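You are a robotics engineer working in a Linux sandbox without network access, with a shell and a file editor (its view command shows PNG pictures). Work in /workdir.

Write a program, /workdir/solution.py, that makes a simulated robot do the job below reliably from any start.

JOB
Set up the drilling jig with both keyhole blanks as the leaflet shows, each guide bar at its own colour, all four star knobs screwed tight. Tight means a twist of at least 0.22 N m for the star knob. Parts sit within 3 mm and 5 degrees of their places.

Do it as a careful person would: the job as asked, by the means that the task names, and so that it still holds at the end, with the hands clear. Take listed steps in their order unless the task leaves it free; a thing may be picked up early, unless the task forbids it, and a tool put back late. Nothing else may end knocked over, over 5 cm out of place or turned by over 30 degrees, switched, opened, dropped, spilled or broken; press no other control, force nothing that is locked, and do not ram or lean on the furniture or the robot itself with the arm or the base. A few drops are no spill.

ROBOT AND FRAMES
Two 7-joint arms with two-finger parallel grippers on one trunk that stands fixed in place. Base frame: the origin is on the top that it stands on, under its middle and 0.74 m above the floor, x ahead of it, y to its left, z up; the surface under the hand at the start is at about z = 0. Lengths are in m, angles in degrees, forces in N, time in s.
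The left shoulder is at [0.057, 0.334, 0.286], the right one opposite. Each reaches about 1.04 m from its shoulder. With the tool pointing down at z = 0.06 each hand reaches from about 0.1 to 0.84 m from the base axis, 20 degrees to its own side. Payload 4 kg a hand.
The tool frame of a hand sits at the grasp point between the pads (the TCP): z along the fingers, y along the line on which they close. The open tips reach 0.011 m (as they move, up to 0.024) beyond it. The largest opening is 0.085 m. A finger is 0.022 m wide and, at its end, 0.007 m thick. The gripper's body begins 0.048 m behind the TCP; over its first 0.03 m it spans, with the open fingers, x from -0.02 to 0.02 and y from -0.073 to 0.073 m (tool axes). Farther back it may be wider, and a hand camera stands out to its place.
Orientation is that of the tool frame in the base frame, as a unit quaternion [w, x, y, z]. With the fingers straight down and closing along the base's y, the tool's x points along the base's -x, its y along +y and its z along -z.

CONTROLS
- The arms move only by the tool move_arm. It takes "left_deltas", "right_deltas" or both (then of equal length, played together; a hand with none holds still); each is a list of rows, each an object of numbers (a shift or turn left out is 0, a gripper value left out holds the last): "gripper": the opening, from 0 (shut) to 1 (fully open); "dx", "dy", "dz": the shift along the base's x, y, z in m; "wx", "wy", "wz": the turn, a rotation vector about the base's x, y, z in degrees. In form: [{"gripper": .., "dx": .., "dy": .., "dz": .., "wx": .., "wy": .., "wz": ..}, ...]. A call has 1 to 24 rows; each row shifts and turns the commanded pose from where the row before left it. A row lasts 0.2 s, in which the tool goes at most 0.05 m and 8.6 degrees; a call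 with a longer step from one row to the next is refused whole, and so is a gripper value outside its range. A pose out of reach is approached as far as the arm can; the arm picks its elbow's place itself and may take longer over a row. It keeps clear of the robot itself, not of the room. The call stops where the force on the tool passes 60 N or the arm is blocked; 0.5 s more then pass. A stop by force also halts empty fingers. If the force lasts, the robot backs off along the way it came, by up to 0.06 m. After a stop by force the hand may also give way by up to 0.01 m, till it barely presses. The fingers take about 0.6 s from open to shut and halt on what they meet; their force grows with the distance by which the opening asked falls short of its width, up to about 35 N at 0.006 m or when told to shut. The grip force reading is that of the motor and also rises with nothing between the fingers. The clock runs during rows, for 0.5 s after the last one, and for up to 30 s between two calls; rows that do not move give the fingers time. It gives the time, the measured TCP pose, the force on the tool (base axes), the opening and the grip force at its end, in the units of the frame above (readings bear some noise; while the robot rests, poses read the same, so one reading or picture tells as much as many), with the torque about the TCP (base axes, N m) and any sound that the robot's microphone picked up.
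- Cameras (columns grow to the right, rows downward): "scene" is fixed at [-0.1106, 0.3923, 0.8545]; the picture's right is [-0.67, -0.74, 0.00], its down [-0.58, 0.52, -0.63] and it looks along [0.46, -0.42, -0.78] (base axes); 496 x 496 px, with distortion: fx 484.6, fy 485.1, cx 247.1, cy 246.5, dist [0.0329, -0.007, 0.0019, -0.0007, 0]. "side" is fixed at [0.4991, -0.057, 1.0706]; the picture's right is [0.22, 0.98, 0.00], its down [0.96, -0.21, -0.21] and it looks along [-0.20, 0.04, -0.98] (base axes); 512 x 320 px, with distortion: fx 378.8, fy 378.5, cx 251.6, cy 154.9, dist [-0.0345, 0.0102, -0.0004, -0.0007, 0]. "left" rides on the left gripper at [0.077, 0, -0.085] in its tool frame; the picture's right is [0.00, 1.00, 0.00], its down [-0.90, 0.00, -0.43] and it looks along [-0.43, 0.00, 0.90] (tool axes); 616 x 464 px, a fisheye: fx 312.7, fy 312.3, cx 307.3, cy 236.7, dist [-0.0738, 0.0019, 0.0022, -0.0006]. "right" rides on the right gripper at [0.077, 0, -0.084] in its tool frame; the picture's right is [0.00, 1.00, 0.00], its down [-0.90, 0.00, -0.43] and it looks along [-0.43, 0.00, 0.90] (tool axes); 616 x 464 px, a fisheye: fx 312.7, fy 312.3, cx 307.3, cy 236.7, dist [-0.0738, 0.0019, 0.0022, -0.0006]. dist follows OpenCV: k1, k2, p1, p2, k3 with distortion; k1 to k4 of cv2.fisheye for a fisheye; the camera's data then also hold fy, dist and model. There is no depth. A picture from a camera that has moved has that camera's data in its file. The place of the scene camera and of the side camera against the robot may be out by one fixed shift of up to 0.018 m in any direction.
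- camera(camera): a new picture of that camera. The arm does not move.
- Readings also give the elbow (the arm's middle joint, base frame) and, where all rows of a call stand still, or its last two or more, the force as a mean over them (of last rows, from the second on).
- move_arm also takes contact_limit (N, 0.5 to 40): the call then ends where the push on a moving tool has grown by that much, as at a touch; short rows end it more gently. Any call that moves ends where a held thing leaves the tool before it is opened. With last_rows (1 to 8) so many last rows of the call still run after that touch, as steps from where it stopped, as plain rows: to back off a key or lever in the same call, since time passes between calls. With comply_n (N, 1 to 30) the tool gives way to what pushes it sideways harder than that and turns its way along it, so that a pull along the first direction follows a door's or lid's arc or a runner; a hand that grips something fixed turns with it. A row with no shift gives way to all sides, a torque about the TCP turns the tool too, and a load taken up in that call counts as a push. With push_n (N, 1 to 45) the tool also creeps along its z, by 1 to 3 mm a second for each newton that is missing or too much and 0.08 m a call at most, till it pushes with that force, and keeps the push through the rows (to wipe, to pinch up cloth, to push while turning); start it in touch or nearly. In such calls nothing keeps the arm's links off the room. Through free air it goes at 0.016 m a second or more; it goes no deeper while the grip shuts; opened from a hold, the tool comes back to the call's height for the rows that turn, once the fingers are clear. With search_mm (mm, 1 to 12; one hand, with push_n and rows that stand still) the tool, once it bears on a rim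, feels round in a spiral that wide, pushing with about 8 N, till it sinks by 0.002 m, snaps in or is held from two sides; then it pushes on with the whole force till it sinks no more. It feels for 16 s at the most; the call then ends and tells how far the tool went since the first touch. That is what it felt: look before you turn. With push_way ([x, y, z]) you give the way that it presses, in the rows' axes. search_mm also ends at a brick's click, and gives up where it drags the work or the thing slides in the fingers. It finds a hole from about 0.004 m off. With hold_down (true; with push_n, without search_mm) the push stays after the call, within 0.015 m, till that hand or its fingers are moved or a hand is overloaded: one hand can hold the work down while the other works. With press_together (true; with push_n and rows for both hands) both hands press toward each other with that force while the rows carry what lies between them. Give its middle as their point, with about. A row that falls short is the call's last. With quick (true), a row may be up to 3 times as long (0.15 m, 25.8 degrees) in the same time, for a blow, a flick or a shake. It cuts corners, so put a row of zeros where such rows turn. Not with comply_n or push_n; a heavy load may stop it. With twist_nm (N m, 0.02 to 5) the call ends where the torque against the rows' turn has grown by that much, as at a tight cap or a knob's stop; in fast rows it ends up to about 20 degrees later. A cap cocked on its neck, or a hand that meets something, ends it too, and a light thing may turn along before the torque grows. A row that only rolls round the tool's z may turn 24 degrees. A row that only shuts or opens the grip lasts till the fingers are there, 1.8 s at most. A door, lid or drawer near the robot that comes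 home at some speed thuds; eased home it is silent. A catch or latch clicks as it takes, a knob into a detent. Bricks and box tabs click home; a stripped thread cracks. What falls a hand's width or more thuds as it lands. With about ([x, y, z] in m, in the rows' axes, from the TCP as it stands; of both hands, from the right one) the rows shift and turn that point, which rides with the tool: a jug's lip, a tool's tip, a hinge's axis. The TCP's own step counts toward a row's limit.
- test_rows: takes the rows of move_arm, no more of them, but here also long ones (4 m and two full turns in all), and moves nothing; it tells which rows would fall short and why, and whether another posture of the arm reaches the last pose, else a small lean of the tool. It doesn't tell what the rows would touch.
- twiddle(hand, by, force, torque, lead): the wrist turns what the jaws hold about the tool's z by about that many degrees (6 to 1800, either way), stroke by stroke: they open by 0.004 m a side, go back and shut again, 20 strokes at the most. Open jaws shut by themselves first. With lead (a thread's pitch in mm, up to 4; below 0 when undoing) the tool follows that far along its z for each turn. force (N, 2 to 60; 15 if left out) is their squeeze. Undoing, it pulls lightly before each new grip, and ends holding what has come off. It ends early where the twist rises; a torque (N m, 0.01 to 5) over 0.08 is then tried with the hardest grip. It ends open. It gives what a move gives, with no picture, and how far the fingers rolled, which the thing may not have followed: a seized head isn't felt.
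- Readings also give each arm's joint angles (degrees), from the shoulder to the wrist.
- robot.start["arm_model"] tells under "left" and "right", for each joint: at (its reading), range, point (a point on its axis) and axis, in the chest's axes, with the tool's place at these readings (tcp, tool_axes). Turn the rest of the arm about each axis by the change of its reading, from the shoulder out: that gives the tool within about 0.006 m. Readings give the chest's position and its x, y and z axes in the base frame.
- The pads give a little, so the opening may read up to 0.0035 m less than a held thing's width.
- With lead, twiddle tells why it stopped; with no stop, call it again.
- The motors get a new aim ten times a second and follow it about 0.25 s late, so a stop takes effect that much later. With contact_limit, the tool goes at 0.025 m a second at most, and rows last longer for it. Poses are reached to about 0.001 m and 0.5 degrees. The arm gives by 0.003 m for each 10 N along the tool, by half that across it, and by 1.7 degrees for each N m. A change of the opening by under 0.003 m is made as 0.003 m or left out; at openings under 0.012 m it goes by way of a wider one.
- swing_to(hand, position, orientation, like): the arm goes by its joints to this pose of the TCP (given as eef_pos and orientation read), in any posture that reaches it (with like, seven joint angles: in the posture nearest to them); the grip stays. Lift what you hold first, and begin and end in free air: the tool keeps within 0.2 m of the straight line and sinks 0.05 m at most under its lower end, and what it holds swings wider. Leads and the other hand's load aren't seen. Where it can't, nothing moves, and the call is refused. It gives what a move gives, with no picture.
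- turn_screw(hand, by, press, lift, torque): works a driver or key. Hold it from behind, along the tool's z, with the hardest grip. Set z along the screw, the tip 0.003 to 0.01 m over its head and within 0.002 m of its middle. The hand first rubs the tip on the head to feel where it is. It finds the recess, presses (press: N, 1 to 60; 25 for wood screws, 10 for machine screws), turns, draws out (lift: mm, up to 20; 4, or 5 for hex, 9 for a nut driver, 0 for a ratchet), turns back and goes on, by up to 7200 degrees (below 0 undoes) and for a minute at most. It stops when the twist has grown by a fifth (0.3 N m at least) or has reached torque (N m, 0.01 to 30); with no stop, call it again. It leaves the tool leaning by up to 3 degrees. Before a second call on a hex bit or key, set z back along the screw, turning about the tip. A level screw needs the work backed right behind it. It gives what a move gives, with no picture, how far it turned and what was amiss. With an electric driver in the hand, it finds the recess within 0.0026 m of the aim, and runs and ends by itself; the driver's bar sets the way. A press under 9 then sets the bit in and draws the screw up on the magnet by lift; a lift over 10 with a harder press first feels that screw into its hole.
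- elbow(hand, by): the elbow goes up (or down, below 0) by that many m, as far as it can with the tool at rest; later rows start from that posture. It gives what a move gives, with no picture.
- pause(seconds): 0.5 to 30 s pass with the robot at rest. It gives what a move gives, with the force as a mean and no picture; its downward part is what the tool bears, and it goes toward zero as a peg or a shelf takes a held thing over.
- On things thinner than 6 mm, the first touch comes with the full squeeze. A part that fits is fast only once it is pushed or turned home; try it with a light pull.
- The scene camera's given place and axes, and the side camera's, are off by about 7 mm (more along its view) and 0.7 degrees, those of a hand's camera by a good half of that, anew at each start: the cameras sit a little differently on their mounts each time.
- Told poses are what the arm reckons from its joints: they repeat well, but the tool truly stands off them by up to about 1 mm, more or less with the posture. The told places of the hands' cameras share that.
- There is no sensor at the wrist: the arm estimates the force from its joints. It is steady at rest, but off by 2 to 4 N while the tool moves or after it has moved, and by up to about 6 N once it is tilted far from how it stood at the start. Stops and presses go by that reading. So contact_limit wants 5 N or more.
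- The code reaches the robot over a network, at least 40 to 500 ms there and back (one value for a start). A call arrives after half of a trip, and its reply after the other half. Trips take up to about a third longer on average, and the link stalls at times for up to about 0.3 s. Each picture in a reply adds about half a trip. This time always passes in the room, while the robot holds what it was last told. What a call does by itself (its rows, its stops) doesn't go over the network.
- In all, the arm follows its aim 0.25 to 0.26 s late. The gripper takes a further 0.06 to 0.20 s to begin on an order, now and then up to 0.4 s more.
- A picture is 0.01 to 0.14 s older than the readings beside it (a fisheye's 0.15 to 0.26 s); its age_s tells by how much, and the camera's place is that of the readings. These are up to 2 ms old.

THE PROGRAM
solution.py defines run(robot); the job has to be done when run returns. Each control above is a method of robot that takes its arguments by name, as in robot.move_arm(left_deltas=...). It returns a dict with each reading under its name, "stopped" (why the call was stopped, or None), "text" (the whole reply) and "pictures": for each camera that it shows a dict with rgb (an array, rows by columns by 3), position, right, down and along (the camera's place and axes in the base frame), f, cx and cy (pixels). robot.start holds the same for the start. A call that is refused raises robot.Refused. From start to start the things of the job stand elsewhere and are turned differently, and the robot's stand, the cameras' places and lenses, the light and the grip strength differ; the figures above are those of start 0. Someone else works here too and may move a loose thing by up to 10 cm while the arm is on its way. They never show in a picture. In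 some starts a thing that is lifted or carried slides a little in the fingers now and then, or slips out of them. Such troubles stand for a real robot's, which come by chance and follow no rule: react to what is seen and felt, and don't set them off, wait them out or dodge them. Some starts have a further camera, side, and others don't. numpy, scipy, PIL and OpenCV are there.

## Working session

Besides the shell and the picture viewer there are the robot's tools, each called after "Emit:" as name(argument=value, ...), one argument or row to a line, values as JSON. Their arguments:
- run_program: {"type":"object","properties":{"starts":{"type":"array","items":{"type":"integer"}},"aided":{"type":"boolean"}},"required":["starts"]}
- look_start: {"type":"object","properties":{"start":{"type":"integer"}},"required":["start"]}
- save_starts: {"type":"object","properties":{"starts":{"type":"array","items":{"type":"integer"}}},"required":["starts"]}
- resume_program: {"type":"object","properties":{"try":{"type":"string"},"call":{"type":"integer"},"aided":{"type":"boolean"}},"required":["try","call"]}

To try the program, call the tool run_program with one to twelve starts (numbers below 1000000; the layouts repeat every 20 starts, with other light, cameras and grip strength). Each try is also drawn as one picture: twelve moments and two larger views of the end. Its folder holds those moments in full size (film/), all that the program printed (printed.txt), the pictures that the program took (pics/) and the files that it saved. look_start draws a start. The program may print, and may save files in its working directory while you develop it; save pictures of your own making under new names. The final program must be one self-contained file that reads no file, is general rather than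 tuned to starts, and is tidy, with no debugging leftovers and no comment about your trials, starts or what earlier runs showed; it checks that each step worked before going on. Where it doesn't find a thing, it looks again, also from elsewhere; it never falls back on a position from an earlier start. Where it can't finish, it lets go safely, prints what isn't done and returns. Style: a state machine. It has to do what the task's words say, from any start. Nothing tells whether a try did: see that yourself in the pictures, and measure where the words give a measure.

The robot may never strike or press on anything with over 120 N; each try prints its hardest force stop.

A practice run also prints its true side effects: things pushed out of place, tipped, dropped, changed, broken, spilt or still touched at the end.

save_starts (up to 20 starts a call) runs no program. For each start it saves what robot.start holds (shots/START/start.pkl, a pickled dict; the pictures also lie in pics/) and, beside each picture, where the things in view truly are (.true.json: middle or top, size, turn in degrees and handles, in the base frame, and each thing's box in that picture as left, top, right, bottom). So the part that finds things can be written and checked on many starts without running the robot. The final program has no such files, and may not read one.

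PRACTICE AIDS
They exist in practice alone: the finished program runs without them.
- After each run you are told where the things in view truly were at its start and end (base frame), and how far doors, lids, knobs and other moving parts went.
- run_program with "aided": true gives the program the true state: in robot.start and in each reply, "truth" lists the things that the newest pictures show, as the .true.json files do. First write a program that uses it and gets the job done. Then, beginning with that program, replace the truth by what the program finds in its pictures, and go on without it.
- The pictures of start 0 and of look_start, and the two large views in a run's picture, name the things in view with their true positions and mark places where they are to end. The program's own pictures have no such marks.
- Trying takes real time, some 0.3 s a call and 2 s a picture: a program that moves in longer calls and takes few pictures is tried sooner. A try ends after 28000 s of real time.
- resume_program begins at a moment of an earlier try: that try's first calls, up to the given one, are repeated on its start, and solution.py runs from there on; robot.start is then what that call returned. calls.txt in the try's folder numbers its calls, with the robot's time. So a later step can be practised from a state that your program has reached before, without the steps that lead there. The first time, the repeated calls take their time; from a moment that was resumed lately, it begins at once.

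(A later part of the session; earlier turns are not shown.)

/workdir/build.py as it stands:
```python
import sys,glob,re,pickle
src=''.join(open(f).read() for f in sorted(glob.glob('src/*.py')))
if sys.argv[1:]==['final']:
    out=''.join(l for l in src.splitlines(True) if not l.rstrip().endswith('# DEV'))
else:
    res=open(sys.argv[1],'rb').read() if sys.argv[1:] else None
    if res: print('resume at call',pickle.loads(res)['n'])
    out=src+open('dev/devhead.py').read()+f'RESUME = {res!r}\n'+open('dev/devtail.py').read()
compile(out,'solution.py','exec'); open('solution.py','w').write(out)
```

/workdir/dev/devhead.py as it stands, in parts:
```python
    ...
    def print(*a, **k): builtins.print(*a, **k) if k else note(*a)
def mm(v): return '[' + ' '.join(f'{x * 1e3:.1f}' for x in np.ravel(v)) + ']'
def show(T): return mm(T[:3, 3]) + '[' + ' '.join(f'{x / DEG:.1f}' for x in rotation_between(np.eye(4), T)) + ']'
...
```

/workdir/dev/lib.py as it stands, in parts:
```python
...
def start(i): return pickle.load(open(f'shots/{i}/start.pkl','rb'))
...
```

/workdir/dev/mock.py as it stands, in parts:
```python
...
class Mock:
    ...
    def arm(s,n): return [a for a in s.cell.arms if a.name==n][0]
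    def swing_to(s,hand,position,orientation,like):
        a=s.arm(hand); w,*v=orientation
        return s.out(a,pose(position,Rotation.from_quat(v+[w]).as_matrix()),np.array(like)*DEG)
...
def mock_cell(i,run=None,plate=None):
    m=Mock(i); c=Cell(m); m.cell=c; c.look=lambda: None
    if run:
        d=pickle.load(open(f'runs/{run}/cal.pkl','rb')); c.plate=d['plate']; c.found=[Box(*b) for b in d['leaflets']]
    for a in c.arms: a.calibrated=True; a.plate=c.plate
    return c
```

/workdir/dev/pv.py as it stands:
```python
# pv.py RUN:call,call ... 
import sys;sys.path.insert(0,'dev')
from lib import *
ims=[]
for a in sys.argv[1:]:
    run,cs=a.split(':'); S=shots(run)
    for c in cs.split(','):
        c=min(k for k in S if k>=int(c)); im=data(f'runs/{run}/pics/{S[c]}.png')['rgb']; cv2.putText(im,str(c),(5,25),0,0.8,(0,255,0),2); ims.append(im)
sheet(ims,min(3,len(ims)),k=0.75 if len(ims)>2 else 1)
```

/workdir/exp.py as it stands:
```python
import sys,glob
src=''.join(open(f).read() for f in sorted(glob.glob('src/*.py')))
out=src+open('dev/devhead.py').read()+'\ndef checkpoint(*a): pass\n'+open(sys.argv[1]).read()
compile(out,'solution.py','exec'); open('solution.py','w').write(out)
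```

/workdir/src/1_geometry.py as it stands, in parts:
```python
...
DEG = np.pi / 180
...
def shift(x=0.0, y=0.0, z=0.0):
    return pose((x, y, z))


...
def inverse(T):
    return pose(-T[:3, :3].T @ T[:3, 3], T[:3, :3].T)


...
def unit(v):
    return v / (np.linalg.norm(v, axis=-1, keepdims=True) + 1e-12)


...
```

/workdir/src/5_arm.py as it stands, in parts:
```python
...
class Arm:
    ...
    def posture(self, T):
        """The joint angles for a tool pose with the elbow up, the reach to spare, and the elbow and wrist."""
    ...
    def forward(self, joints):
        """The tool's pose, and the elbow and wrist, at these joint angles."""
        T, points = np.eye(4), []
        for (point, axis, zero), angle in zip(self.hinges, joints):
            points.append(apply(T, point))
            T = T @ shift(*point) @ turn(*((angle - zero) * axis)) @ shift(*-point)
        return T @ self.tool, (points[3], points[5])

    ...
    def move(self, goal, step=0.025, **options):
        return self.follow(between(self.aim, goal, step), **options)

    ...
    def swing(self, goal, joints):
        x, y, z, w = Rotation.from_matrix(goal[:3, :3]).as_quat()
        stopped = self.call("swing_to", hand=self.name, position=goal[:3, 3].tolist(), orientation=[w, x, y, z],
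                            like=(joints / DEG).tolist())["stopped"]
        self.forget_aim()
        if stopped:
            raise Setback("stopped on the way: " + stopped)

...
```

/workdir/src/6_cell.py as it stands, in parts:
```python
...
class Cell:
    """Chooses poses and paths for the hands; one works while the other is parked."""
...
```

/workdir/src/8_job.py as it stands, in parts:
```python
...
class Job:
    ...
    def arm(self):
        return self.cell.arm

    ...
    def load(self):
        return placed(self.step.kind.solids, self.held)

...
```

```bash
cd /workdir && cat > dev/t34.py <<'E'
import sys;sys.path.insert(0,'dev')
from mock import *
import re,ast
rows=[]
for f in sorted(glob.glob('runs/02[14]*/log.txt')):
    i=int(f.split('start')[1].split('/')[0]); c=mock_cell(i%20); q={}; seen=set()
    for l in open(f):
        if ' swing_to ' in l:
            d=ast.literal_eval(l[l.index('{'):l.index('}')+1]); h=d['hand']; a=c.arms[h=='right']
            if h in q:
                A,B=q[h],np.array(d['like'])*DEG; P=np.array([a.forward(j)[0][:3,3] for j in np.linspace(A,B,20)])
                u=unit(P[-1]-P[0]); dev=np.linalg.norm((P-P[0])-np.outer((P-P[0])@u,u),axis=1).max(); sink=min(P[0,2],P[-1,2])-P[:,2].min()
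                rows.append(('REFUSED' in l,i,l.split()[0],h[0],np.round(A/DEG).astype(int),np.round(B/DEG).astype(int),round(dev*1e3),round(sink*1e3)))
        m=re.search(r"(left|right).* q (\[[^]]*\])",l)
        if m: q[m.group(1)]=np.array(eval(m.group(2)))*DEG
last=None
for r in rows:
    if r[0] and (last is None or np.abs(r[5]-last).max()>12): print(*r[1:]); last=r[5]
ok=[r for r in rows if not r[0]]
print(len(ok),'max dev',max(r[6] for r in ok),'max sink',sorted(r[7] for r in ok)[-5:],'max dq',np.max([np.abs(r[5]-r[4]) for r in ok],axis=0))
E
python3 dev/t34.py
```

```text
23 535 r [ 72  30  -1  81   6  67 -76] [102  34   0  58  11  84 -70] 19 0
23 539 r [ 95  10  -5  91   6  75 -10] [100  38   0  51  10  84 -53] 11 0
63 449 l [  6  26   2 104 -11  63 -29] [-10  59   0 102 -48  87 165] 30 3
63 592 r [ 18   6  -5 106   0  69  80] [ 11  25   0 131  87 -71 -25] 234 24
63 593 r [ 18   6  -5 106   0  69  80] [ 11  51   0 133  78 -75   4] 237 52
63 624 r [ 12  43   0  83 -15  72 -32] [ 13  21   0 129 -89  64 147] 37 0
66 734 l [ 70  11   1  97  -7  71 106] [ 72  47   0  72 -14  60  87] 20 0
74 444 r [ 63  27   0 113 -11  54 -27] [ 22  60   0  95 -76  78 155] 53 14
1974 max dev 175 max sink [8, 11, 11, 15, 46] max dq [ 72  54  61  94 104  65 227]
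```

```bash
cd /workdir && python3 - <<'E'
import pickle; s=pickle.load(open('shots/0/start.pkl','rb')); print(s['arm_model']['right']['range'])
E
cat > dev/e5.py <<'E'
def run(robot):
    cell = Cell(robot); arm = cell.arms[1]
    def p(r): print(r['clock'], mm(r['right_eef_pos']), r['right_joint angles'], r['stopped'])
    A = arm.joints; B = np.array([22.46, 60.449, 0.0, 94.744, -76.388, 78.469, 154.878]) * DEG
    B = arm.posture(shift(z=0.03) @ arm.forward(B)[0]).joints
    P = [arm.forward(j)[0] for j in np.linspace(A, B, 13)[1:]]
    print(robot.test_rows(right_deltas=arm.rows(P))['text'][:700])
    for j in np.linspace(A, B, 5)[1:]:
        try: arm.swing(arm.forward(j)[0], j); print(np.round(j / DEG), np.round(arm.joints / DEG))
        except Setback as e: print(np.round(j / DEG), e)
    T = arm.forward(B)[0]
    print(arm.move(T)); print(np.round(arm.joints / DEG), show(inverse(T) @ arm.T))
    robot.camera(camera='scene')
E
python3 exp.py dev/e5.py
```

```text
[[-175.0, 175.0], [-126.0, 126.0], [-175.0, 175.0], [2.0, 145.0], [-175.0, 175.0], [-117.0, 117.0], [-175.0, 175.0]]
```

Emit:
resume_program(
  try="runs/024_start74",
  call=443,
)

```text
start 74: the program ran to its end; ended at 1239 s after 7 calls; force stops 0; side effects: jig bush is still touched; picture: runs/025_start74/film.png
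truly, at the start (base frame, m): locating pin middle [0.462, 0.211, 0.028], turned -90.0 degrees; locating pin middle [0.462, 0.175, 0.028], turned -90.0 degrees; locating pin middle [0.462, 0.139, 0.028], turned -90.0 degrees; locating pin middle [0.498, 0.211, 0.028], turned -90.0 degrees; locating pin middle [0.498, 0.175, 0.028], turned -90.0 degrees; locating pin middle [0.498, 0.139, 0.028], turned -90.0 degrees; backing strip middle [0.141, -0.192, 0.005], turned 34.0 degrees; keyhole blank middle [0.3, 0.283, 0.023], turned -90.0 degrees; blue guide bar middle [0.342, -0.15, 0.014], turned -90.0 degrees; drill bush middle [0.137, 0.056, 0.011], turned -47.0 degrees; drill bush middle [0.342, -0.029, 0.011], turned -146.0 degrees; backing strip middle [0.269, -0.172, 0.005], turned -93.0 degrees; keyhole blank middle [0.3, 0.407, 0.023], turned 90.0 degrees; red guide bar middle [0.399, -0.157, 0.014], turned -83.0 degrees; drill bush middle [0.424, 0.268, 0.011], turned 17.0 degrees; drill bush middle [0.276, 0.23, 0.008], turned 3.0 degrees
truly, at the end (base frame, m): locating pin middle [0.244, 0.046, 0.028], turned -135.0 degrees; locating pin middle [0.244, 0.135, 0.028], turned -120.0 degrees; locating pin middle [0.386, 0.147, 0.028], turned -29.0 degrees; locating pin middle [0.386, 0.09, 0.028], turned -104.0 degrees; locating pin middle [0.386, 0.033, 0.028], turned -119.0 degrees; locating pin middle [0.242, 0.09, 0.028], turned -119.0 degrees; backing strip middle [0.267, 0.089, 0.023], turned 89.0 degrees; keyhole blank middle [0.315, 0.09, 0.033], turned -90.0 degrees; blue guide bar middle [0.267, 0.091, 0.043], turned -90.0 degrees; drill bush middle [0.137, 0.056, 0.011], turned -47.0 degrees; drill bush middle [0.342, -0.029, 0.011], turned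 -146.0 degrees; backing strip middle [0.361, 0.09, 0.023], turned -90.0 degrees; keyhole blank middle [0.316, 0.09, 0.042], turned -90.0 degrees; red guide bar middle [0.361, 0.09, 0.045], turned -90.0 degrees; drill bush middle [0.424, 0.268, 0.011], turned 17.0 degrees; drill bush middle [0.362, 0.137, 0.138], turned -15.0 degrees
every row is in reach
[ 53.  35.  -0. 108. -27.  60.  18.] [ 52.  35.  -2. 109. -26.  60.  17.]
[ 43.  42.  -0. 104. -43.  67.  63.] [ 41.  42.  -3. 104. -42.  66.  61.]
[ 33.  49.  -0. 100. -60.  73. 107.] [ 31.  49.  -4. 100. -58.  71. 106.]
[ 23.  57.   0.  96. -76.  79. 152.] [ 21.  57.  -3.  95. -74.  77. 151.]
None
[ 21.  57.  -3.  95. -74.  77. 151.] [-0.0 0.2 0.2][0.1 0.0 0.1]
```

```bash
cd /workdir && tail -22 runs/024_start66/notes.txt | cut -c1-140; echo; awk '/== 8 /,/== 9/' runs/024_start71/notes.txt | cut -c1-130; echo; awk '/== 19 /,0' runs/024_start75/notes.txt | grep -v " 0\.[0-3][0-9] 1$" | cut -c1-130;  awk '/== 19 /,0' runs/024_start76/notes.txt | head -8| cut -c1-130; python3 dev/pv.py 024_start66:655 024_start71:296,301 024_start75:596 024_start63:750,756
```

```text
   recover call 902 at [94.3 -150.9 101.4][-8.7 9.7 83.7] open 85.2
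looking from elsewhere: the hand fell short
looking from elsewhere: no clear path
   star knob [134.7 -276.8 0.0][0.0 0.0 30.0] 0.94 1
   studied 3 [134.7 -276.8 14.0] tilt 0 level 0.0 0.67
   plan left cost 7.5 grip [-5.8 0.0 44.2][0.0 -30.0 0.0] relay to [-207.0 -49.3 0.0][0.0 0.0 -0.0]
   again [3.3 1.8 0.0][0.0 0.0 -2.9] 1.00 1
   gripped 30.4 off [0.7 -0.8 -0.1][-0.0 0.2 0.3]
   set down [0.4 -0.6 -0.7]
   star knob [-209.4 -51.0 0.0][0.0 0.0 60.7] 0.96 1
   studied 3 [-209.4 -50.7 14.0] tilt 0 level 0.0 0.79
   plan right cost 2.4 grip [-0.0 0.0 41.8][0.0 -0.0 0.0]
   again [-1.8 0.7 0.0][0.0 0.0 1.2] 0.97 1
   gripped 30.0 off [-0.2 -0.4 -0.3][-0.0 0.5 0.1]
   at seat [0.4 -0.3 -0.1] 0.99 83 open 30.0 call 1017
   down [-0.0 -0.0 0.1] [0.5 -0.0 7.2] F [-1.1  0.4  2.6]
   turned [-0.5 0.2 6.7] q7 -57
   pulled [-0.5 0.2 6.7]
   twiddle [-0.1 0.3 4.0] 790.0 None
   twiddle [0.1 -0.0 1.8] 760.0 None
   twiddle [0.7 -0.0 0.8] 475.0 the twist at the wrist rose to the torque asked for
   felt 0.7 True

== 8 keyhole blank call 273
   keyhole blank [301.8 183.8 17.4][0.0 -0.0 0.7] 0.99 167
   plan left cost 0.5 grip [-4.2 -27.5 27.2][-0.0 -0.0 -5.0]
   again [-1.5 -0.2 0.1][0.0 -0.1 -0.0] 0.95 131
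   gripped 36.0 off [0.0 0.0 -0.2][-0.5 -0.1 -0.1]
   at seat [0.2 0.4 0.4] 0.99 177 open 36.0 call 291
   held [0.1 0.9 0.9][-0.2 -0.4 0.6] 0.89 0.86 0.85 90
   down [-0.0 0.0 -0.1] [0.4 -0.5 12.2] F [-0.1 -0.9 -0.9]
   searched [-0.3 0.5 2.1] [-2.3 2.0 -0.9] F [-0.6 -1.6  1.3]
   down [-0.3 0.6 2.1] [-1.9 2.0 -0.9] F [-1.2 -1.6  3.1]
   check [1.0 2.4 -0.2][-0.0 -0.0 0.1] 0.92 126
   check [1.9 2.0 -0.5][0.0 -0.0 -0.0] 0.99 167
CHECK: the keyhole blank isn't in its place
   recover call 306 at [366.6 12.9 141.0][-2.3 11.9 24.5] open 85.3
   keyhole blank [317.4 -8.0 28.5][0.0 0.0 0.6] 0.95 157
   plan left cost 0.0 grip [-4.2 27.5 27.2][0.0 -0.0 5.0]
   again [-0.2 0.4 -0.9][0.0 -0.0 -0.0] 0.91 127
   gripped 36.0 off [0.7 -0.0 0.1][-0.1 -0.0 0.1]
   at seat [0.8 0.5 0.3] 0.99 174 open 36.0 call 320
   held [-0.3 0.6 1.1][-0.0 -0.0 -0.5] 0.92 0.78 0.82 90
   down [-0.2 0.1 -0.1] [0.0 -0.1 -0.1] F [-0.4 -0.4  4.4]
   check [0.7 0.3 -0.3][0.0 -0.1 -0.0] 0.93 134
== 9 keyhole blank call 328

== 19 star knob call 592
   star knob [426.6 98.0 10.0][0.0 0.0 77.9] 0.51 1
no star knob is known of; looking over the table again
   star knob [428.1 95.2 0.0][0.0 0.0 77.9] 0.52 1
no star knob is known of; looking over the table again
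   star knob [427.2 97.1 0.0][0.0 0.0 78.3] 0.55 1
   studied 3 [427.2 97.1 14.7] tilt 0 level 0.7 0.55
   plan right cost 3.0 grip [-0.0 0.0 41.8][0.0 -0.0 0.0]
   again [-0.2 -0.6 0.0][0.0 0.0 1.6] 0.53 1
   gripped 30.4 off [-0.3 0.1 0.4][0.2 -0.1 -0.2]
   at seat [0.3 -0.2 0.6] 1.00 116 open 30.4 call 734
   down [0.2 -0.0 -0.1] [0.4 0.5 10.8] F [ 1.8 -1.   0.2]
   searched [-0.1 0.5 -0.2] [-0.4 0.2 7.2] F [-0.5 -1.1  1.6]
   down [-0.1 0.5 -0.1] [-0.4 0.2 7.2] F [-0.3 -1.2  1.6]
   turned [0.5 -1.1 6.8] q7 -52
   pulled [0.5 -1.1 6.8]
   twiddle [0.3 -1.0 4.8] 870.0 None
   twiddle [-0.9 -0.5 3.5] 720.0 None
   twiddle [-0.6 -0.6 1.8] 424.0 the twist at the wrist rose to the torque asked for
   felt 0.9 True
== 19 star knob call 580
   star knob [428.4 -293.2 0.0][0.0 0.0 43.1] 0.98 1
   plan right cost 1.8 grip [-0.0 0.0 41.8][0.0 -0.0 0.0]
   again [0.4 0.5 0.0][0.0 0.0 0.0] 0.97 1
   gripped 0.0 off [-0.3 -0.1 0.2][0.0 0.0 0.0]
PICK: the fingers didn't close on the star knob
   recover call 597 at [428.9 -293.8 41.5][-0.0 -0.0 -76.9] open 0.0
   star knob [467.8 -258.2 0.0][0.0 0.0 44.3] 0.94 1
```

View /tmp/a.png

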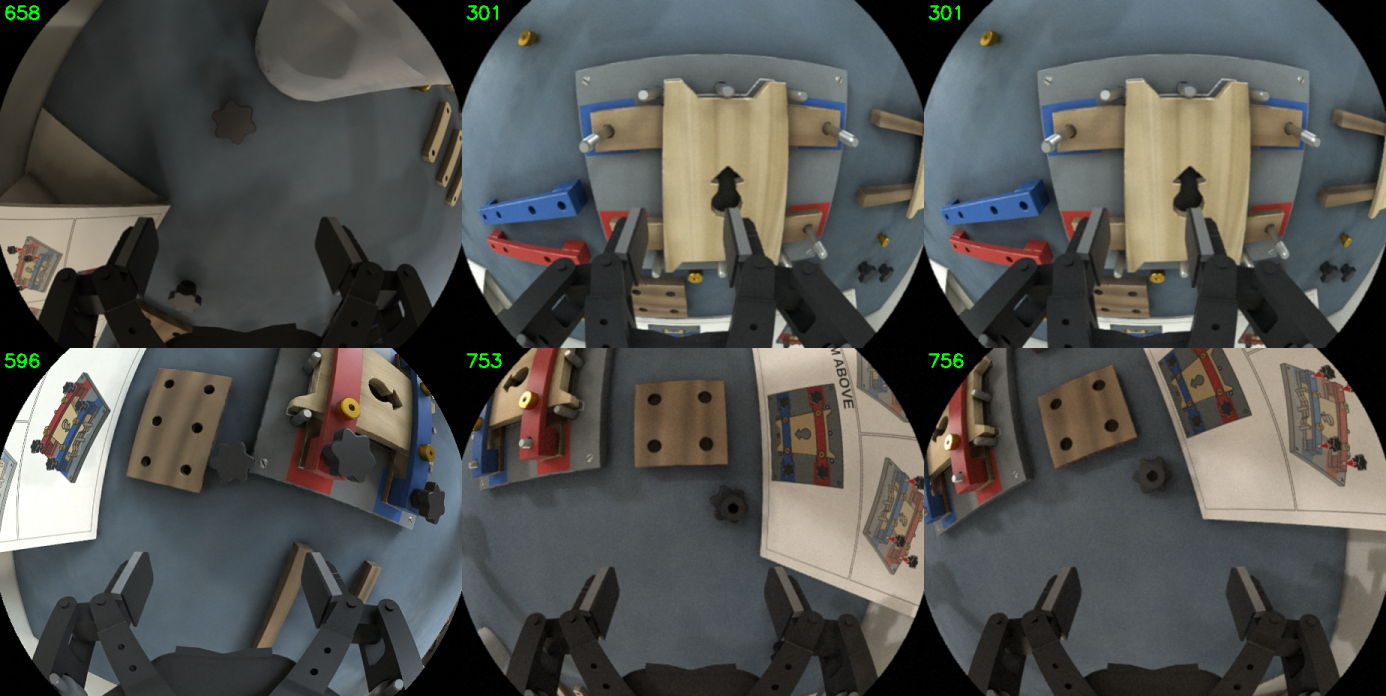

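```bash
cd /workdir && python3 build.py && wc -l src/* && ls dev | head -100 && cat src/1*
```

```text
  158 src/1_geometry.py
  180 src/2_models.py
  248 src/3_picture.py
  223 src/4_finding.py
  176 src/5_arm.py
  269 src/6_cell.py
  195 src/7_grips.py
  498 src/8_job.py
 1947 total
ba.py
ba2.py
ba3.py
base0.py
cam.py
devhead.py
devtail.py
drops.py
dry.py
e1.py
e2.py
e3.py
e4.py
e5.py
he0.npy
lg
lib.py
main_survey.py
mock.py
nv
ov.py
pv.py
src_v19
sub.py
t1.py
t10.py
t11.py
t12.py
t13.py
t14.py
t15.py
t16.py
t17.py
t18.py
t19.py
t2.py
t20.py
t21.py
t22.py
t23.py
t24.py
t25.py
t26.py
t27.py
t28.py
t29.py
t3.py
t30.py
t31.py
t32.py
t33.py
t34.py
t4.py
t5.py
t6.py
t7.py
t8.py
t9.py
truth.py
"""Set up the drilling jig as its leaflet shows.

A state machine takes the leaflet's steps in order: locating pins, backing
strips, keyhole blanks, guide bars, drill bushes, star knobs.  Every part is
found with a hand camera, measured again just before it is gripped, lined up
with the jig in a picture that shows both, seated by feel and then checked.

Lengths are in m and angles in radians; shapes are written in mm.  A pose is a
4 x 4 matrix.  A part's own frame lies in the middle of its underside, z up.
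"""
import itertools
from collections import namedtuple
from dataclasses import dataclass
from enum import Enum, auto
from functools import lru_cache, partial

import cv2
import numpy as np
from scipy import ndimage, optimize, stats
from scipy.spatial.transform import Rotation

MM = 1e-3
DEG = np.pi / 180
UP = np.array([0.0, 0.0, 1.0])


# ---------------------------------------------------------------- geometry

def pose(position=(0, 0, 0), rotation=np.eye(3)):
    T = np.eye(4)
    T[:3, :3], T[:3, 3] = rotation, position
    return T


def shift(x=0.0, y=0.0, z=0.0):
    return pose((x, y, z))


def turn(x=0.0, y=0.0, z=0.0):
    return pose(rotation=cv2.Rodrigues(np.array([x, y, z], float))[0])


def planar(x, y, yaw=0.0, z=0.0):
    return shift(x, y, z) @ turn(z=yaw)


def inverse(T):
    return pose(-T[:3, :3].T @ T[:3, 3], T[:3, :3].T)


def apply(T, points):
    return np.asarray(points) @ T[:3, :3].T + T[:3, 3]


def nudged(T, step):
    """The pose after a small shift and turn in its own frame."""
    return T @ shift(*step[:3]) @ turn(*step[3:])


def rotation_between(A, B):
    """The rotation vector, in base axes, that takes pose A to pose B."""
    return Rotation.from_matrix(B[:3, :3] @ A[:3, :3].T).as_rotvec()


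def heading(T):
    """The turn of a pose about the vertical, read from its y axis."""
    return np.arctan2(-T[0, 1], T[1, 1])


def wrap(angle, period=2 * np.pi):
    return (angle + period / 2) % period - period / 2


def apart(A, B):
    """The level distance between two poses."""
    return np.hypot(*(A[:2, 3] - B[:2, 3]))


def unit(v):
    return v / (np.linalg.norm(v, axis=-1, keepdims=True) + 1e-12)


class Box:
    """A box, or with `disc` an upright cylinder, for clearance and sight tests."""

    def __init__(self, T, half, disc=False):
        self.T, self.half, self.disc = T, np.asarray(half, float), disc

    @classmethod
    def span(cls, x, y, z, disc=False):
        low, high = np.sort(np.array([x, y, z], float) * MM).T
        return cls(pose((low + high) / 2), (high - low) / 2, disc)

    def at(self, T):
        return Box(T @ self.T, self.half, self.disc)

    def grown(self, by):
        return Box(self.T, self.half + by, self.disc)

    def local(self, points):
        return (points - self.T[:3, 3]) @ self.T[:3, :3]

    def distance(self, points):
        q = np.abs(self.local(points))
        if self.disc:
            q = np.stack([np.hypot(q[:, 0], q[:, 1]), q[:, 2]], axis=1) - self.half[1:]
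        else:
            q = q - self.half
        return np.linalg.norm(np.maximum(q, 0), axis=1) + np.minimum(q.max(axis=1), 0)

    def hides(self, eye, points, margin=1 * MM):
        """Which of the points this box covers as seen from `eye`."""
        start = self.local(eye)
        way = self.local(points) - start + 1e-12
        a, b = (-self.half - margin - start) / way, (self.half + margin - start) / way
        enter, leave = np.minimum(a, b).max(axis=-1), np.maximum(a, b).min(axis=-1)
        return (enter < leave) & (enter < 1) & (leave > 0)

    def rims(self):
        """Points round both ends of a cylinder."""
        angle = np.arange(48) * np.pi / 12
        return apply(self.T, np.c_[np.cos(angle), np.sin(angle), np.repeat([-1, 1], 24)] * self.half)

    def skin(self, pitch):
        """Points all over the surface, about `pitch` apart."""
        x, y, z = (np.linspace(-1, 1, int(np.ceil(2 * h / pitch)) + 1) for h in self.half)
        grid = np.array(list(itertools.product(x, y, z)))
        grid = grid[np.abs(grid).max(axis=1) == 1]
        if self.disc:
            grid[:, :2] = unit(grid[:, :2]) * np.abs(grid[:, :2]).max(axis=1, keepdims=True)
        return apply(self.T, grid * self.half)


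def cylinder(radius, z, x=0.0, y=0.0):
    return Box.span((x - radius, x + radius), (y - radius, y + radius), z, disc=True)


def rod(a, b, radius):
    along = unit(b - a)
    across = unit(np.cross(along, UP + 1e-3))
    axes = np.c_[across, np.cross(along, across), along]
    return Box(pose((a + b) / 2, axes), (radius, radius, np.linalg.norm(b - a) / 2 + radius), disc=True)


def placed(boxes, T):
    return [box.at(T) for box in boxes]


def distances(points, boxes, most):
    """The least distance from the points to each box that may lie within `most` of them."""
    middle = (points.min(axis=0) + points.max(axis=0))[None] / 2
    radius = np.linalg.norm(points - middle, axis=1).max()
    return [box.distance(points).min() for box in boxes if box.distance(middle)[0] < radius + most]


def clearance(points, boxes, most=0.03):
    return min([most] + distances(points, boxes, most))
```

```bash
cd /workdir && cat src/7*
```

```text
# ---------------------------------------------------------------- how parts are gripped

Grip = namedtuple("Grip", "tool width gap cost")            # tool: in the part's frame; gap: the room beside each pad
Plan = namedtuple("Plan", "cost arm grip source goal")      # source, goal: the part's pose when taken and when let go
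Sighting = namedtuple("Sighting", "pose clutter neighbours")
HOVER = shift(z=0.05)
HALF_FINGER = 11 * MM
SMALL_GRIPS = {PIN: (8, 18), BUSH: (16, 10), KNOB: (30, 9.5)}       # width, and how far down the fingers go
HEADS = {PIN: 24, BUSH: 11.5, KNOB: 12}     # the length of the end by which each may be held
FIRST_TURN = 150 * DEG      # a knob is turned this far before the fingers first let go of it


def pinch(place, yaw, pitch, width, depth, slide=0.0):
    """The tool pose with the pads on both sides of `place` and their lowest corners `depth` below it."""
    T = tool_pose((0, 0, 0), yaw, pitch)
    side = 1 if pitch >= 0 else -1
    corner = T[:3, :3] @ [side * HALF_FINGER, 0, tip_reach(width)]
    lead = side * HALF_FINGER * max(0.0, 1 - abs(pitch) / (45 * DEG)) + slide
    T[:3, 3] = place - depth * UP - lead * np.array([np.cos(yaw), np.sin(yaw), 0]) - corner
    return T


def upright_grips(kind):
    """Grips from above."""
    pitches, slides, gap = (0, 10, -10, 20, -20, 30, -30), (0,), 3.5
    if kind is BLANK:       # one finger goes into the keyhole, the other on the sloping outer edge
        spots = [(-4.2, side * 27.5, side * 5 + flip, 0) for side in (1, -1) for flip in (0, 180)]
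        width, depth, gap, pitches = 36.0, 5.5, 4.2, pitches[:3]
    elif kind in SMALL_GRIPS:
        spots, (width, depth) = [(0, 0, 0, 0)], SMALL_GRIPS[kind]
        slides = (0,) if kind is PIN else (0, 4, -4, 7, -7)
    else:
        spots = [(0, side * y, yaw, (y / 30) ** 2) for y in (0, 22, 28, 40, 55) for side in (1, -1) for yaw in (90, -90)]
        width, depth = np.ptp(kind.outline[:, 0]), 8.0
    return [Grip(pinch(np.array([x * MM, y * MM, kind.height]), yaw * DEG, pitch * DEG, width * MM, depth * MM, slide * MM),
                 width * MM, gap * MM, cost + abs(pitch) / 7 + abs(slide) / 3)
            for (x, y, yaw, cost), pitch, slide in itertools.product(spots, pitches, slides)]


def toppled_grips(kind, how):
    """Grips on a small part that isn't upright; the leaning ones let the hand give it a quarter turn."""
    rest = resting(kind, TILTS[kind][how])
    width = np.ptp(apply(rest, RIMS[kind])[..., 1]) + 0.5 * MM
    axis = apply(rest, np.outer(kind.height - np.arange(0, HEADS[kind], 0.5) * MM, UP))
    place, grips = axis.mean(axis=0), []
    for roll, yaw, pitch, slide in itertools.product((0, 11, -11) if kind is BUSH and how == LYING else (0,), (0, 180),
                                                     (0, 16, -16, 23, -23, 30, -30, 35, -45, -55), range(-10, 11, 2)):
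        depth = min(place[2] - 1.4 * MM, 9 * MM) - (width / 2 + 11 * MM) * abs(roll) * DEG
        T = shift(*place) @ turn(x=roll * DEG) @ pinch(np.zeros(3), yaw * DEG, pitch * DEG, width, depth, slide * MM)
        across, _, along = apply(inverse(T), axis).T
        covered = 0.5 * MM * (np.minimum(tip_reach(width) - along, HALF_FINGER - np.abs(across)) > MM).sum()
        if covered >= 4.5 * MM:
            cost = abs(roll) / 4 + abs(pitch) / 20 + abs(slide) / 10 + penalty(covered, 0.012, 0)
            grips.append(Grip(inverse(rest) @ T, width, 4 * MM, cost))
    if how == LYING and kind is not KNOB:       # by both ends, where there is no room beside it
        middle = middle_of(kind, rest)
        for yaw, pitch in itertools.product((90, -90), (0, 15, -15, 30, -30)):
            T = pinch(middle, yaw * DEG, pitch * DEG, kind.height, middle[2] - 1.4 * MM, HALF_FINGER * np.sign(pitch) * -0.5)
            grips.append(Grip(inverse(rest) @ T, kind.height, 4 * MM, 3 + abs(pitch) / 10))
    return grips


def twins(kind, T, period):
    """The poses in which the part looks as it does at T, when it may be turned by `period` about its axis."""
    ends = [T, T @ shift(z=kind.height) @ turn(x=np.pi)] if kind is PIN else [T]
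    return [end @ turn(z=yaw) for end in ends for yaw in np.arange(0, 2 * np.pi - 1e-6, period or 15 * DEG)]


def holds_on(kind, T):
    """The ways to take the part at T, as (its pose, a grip)."""
    how = attitude(T)
    if kind not in RIMS:
        return [(T, grip) for grip in upright_grips(kind)]
    sources = [twin for twin in twins(kind, T, 2 * np.pi if how == LYING else kind.period) if attitude(twin) == how]
    return list(itertools.product(sources, upright_grips(kind) if how == UPRIGHT else toppled_grips(kind, how)))


def stance_cost(cell, arm, T, opening, boxes, clutter):
    """How cramped the hand is when it grips or lets go at T."""
    def terms():
        yield IMPOSSIBLE * (T[2, 2] > -0.25)
        fingers, body = apply(T, finger_points(round(opening, 4), 3 * MM)), apply(T, BODY_POINTS)
        yield penalty(fingers[:, 2].min(), 2 * MM, MM) + penalty(body[:, 2].min(), 15 * MM, 8 * MM)
        yield cell.reach_cost(arm, T)
        if clutter:
            yield sum(penalty(gap, 7 * MM, 0.5 * MM) for gap in clutter.distances(fingers))
            yield penalty(min(clutter.distances(body)), 15 * MM, 4 * MM)
        yield sum(penalty(gap, 7 * MM, 0.5 * MM) for gap in distances(fingers, boxes, 0.01))
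        yield cell.body_cost(T, boxes) + penalty(body[:, 2].min() - LOW_THINGS * (clutter is None), 15 * MM, 4 * MM)
        yield cell.body_cost(HOVER @ T, boxes) + IMPOSSIBLE * (cell.reach_cost(arm, HOVER @ T) >= IMPOSSIBLE)

    for cost in itertools.accumulate(terms()):
        if cost >= IMPOSSIBLE:
            break
    return cost


def best_plan(cell, sighting, holds, goals, clutter=None, screwing=False, short=0.0):
    """The cheapest arm, hold and goal, or None.

    `clutter` is what stands round the goals; the hand needs room only down to `short` above them.
    """
    boxes, known = cell.obstacles(), {}
    best = Plan(IMPOSSIBLE, None, None, None, None)

    def setting_cost(arm, grip, goal, roll):
        T = shift(z=short) @ goal @ grip.tool
        key = (arm.name, *np.round(T[:3].ravel(), 3))
        if key not in known:
            cost = stance_cost(cell, arm, T, grip.width + 5 * MM, boxes, clutter)
            known[key] = cost, arm.posture(T).joints[6] if cost < IMPOSSIBLE else 0.0
        cost, new_roll = known[key]
        return cost + 0.15 * abs(new_roll - roll) + screwing * 2 * abs(new_roll + arm.sense * FIRST_TURN / 2)

    picks = [(grip.cost + cell.change_cost(arm, source @ grip.tool), arm, source, grip)
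             for arm in cell.arms if arm.calibrated for source, grip in holds]
    for cost, arm, source, grip in sorted(picks, key=lambda pick: pick[0]):
        if cost >= best.cost:
            break
        T = source @ grip.tool
        cost += stance_cost(cell, arm, T, grip.width + 2 * grip.gap, boxes + sighting.neighbours, sighting.clutter)
        cost += 4 * sum(np.allclose(T, failed, atol=0.1) and apart(T, failed) < 5 * MM for failed in cell.failed_grips)
        if cost < best.cost:
            roll = arm.posture(T).joints[6]
            for goal in goals:
                total = cost + setting_cost(arm, grip, goal, roll)
                if total < best.cost:
                    best = Plan(total, arm, grip, source, goal)
    return best if best.arm else None


def seating_plan(cell, kind, sighting, seat):
    """A plan that takes the part straight to its seat, or None."""
    holds = holds_on(kind, sighting.pose)
    if kind is KNOB:        # it must be turned about the tool's own axis
        holds = [(source, grip) for source, grip in holds if attitude(source) == UPRIGHT and grip.cost == 0]
        return best_plan(cell, sighting, holds, twins(kind, seat, 0), screwing=True)
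    short = 4 * MM if attitude(sighting.pose) == LYING else 0.0     # the fingertips push it the rest of the way
    return best_plan(cell, sighting, holds, twins(kind, seat, kind.period), short=short)


def touching_plan(cell, place):
    """The best arm, and its tool's pose, for putting the shut fingertips on a place given in the plate's frame."""
    boxes, options = cell.obstacles(), []
    for arm, yaw, pitch in itertools.product(cell.arms, np.arange(0, 360, 30) * DEG, np.array([0, 8, -8, 18, -18]) * DEG):
        T = tool_pose((0, 0, 0), heading(arm.aim) + yaw, pitch)
        T[:3, 3] = apply(arm.plate, place) - T[:3, :3] @ [np.sign(pitch) * HALF_FINGER, 0, tip_reach(0.0)]
        options.append((abs(pitch) / (4 * DEG) + cell.change_cost(arm, T) + (yaw > 0), arm, T))
    best = IMPOSSIBLE, None, None
    for cost, arm, T in sorted(options, key=lambda option: option[0]):
        if cost < best[0]:
            best = min(best, (cost + stance_cost(cell, arm, T, 0.0, boxes, None), arm, T), key=lambda option: option[0])
    if best[1] is None:
        raise Setback("no hand can feel for the part")
    return best[1:]


def free_spots(cell, kind, seat, floor):
    """Places on the bare table with room for the part and the hand, the handiest first."""
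    area, radius = WORK_AREA.at(cell.plate), np.linalg.norm(kind.outline, axis=1).max() * MM
    ranked, spots = [], []
    for place in floor.grid.points(0.0)[::10, ::10].reshape(-1, 1, 3):
        room = floor.distances(place)[0] - radius
        if room > 0.03 and area.distance(place)[0] < -0.05:
            hand = tool_pose(place[0] + 0.04 * UP, 0)
            slack = min(arm.posture(hand).slack for arm in cell.arms)
            ranked.append((-30 * min(room, 0.08) - 10 * min(slack, 0.05) + 5 * apart(hand, seat), pose(place[0])))
    for _, T in sorted(ranked, key=lambda spot: spot[0]):
        if len(spots) < 5 and all(apart(T, other) > 0.05 for other in spots):
            spots.append(T)
    return spots


def relay_plan(cell, kind, sighting, seat, floor):
    """A plan that sets the part down on free table, more nearly upright if need be, from where it can go on."""
    rests = [resting(kind, tilt) for tilt in TILTS[kind]] if kind in RIMS else [np.eye(4)]

    def poses_at(spot, how):
        return [spot @ turn(z=yaw) @ rests[how] for yaw in np.arange(0, 360, 30) * DEG]

    def goes_on(spot, T):
        there = Sighting(T, floor, [])
        return seating_plan(cell, kind, there, seat) or (
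            attitude(T) != UPRIGHT and best_plan(cell, there, holds_on(kind, T), poses_at(spot, attitude(T) - 1), floor))

    now, spots = attitude(sighting.pose), free_spots(cell, kind, seat, floor)
    for how, spot in itertools.product(range(max(now - 1, UPRIGHT), now + 1), spots):
        goals = poses_at(spot, how)
        while plan := best_plan(cell, sighting, holds_on(kind, sighting.pose), goals, floor):
            if goes_on(spot, plan.goal):
                return plan
            goals = [T for T in goals if np.linalg.norm(rotation_between(T, plan.goal)) > 40 * DEG]
    return None
```

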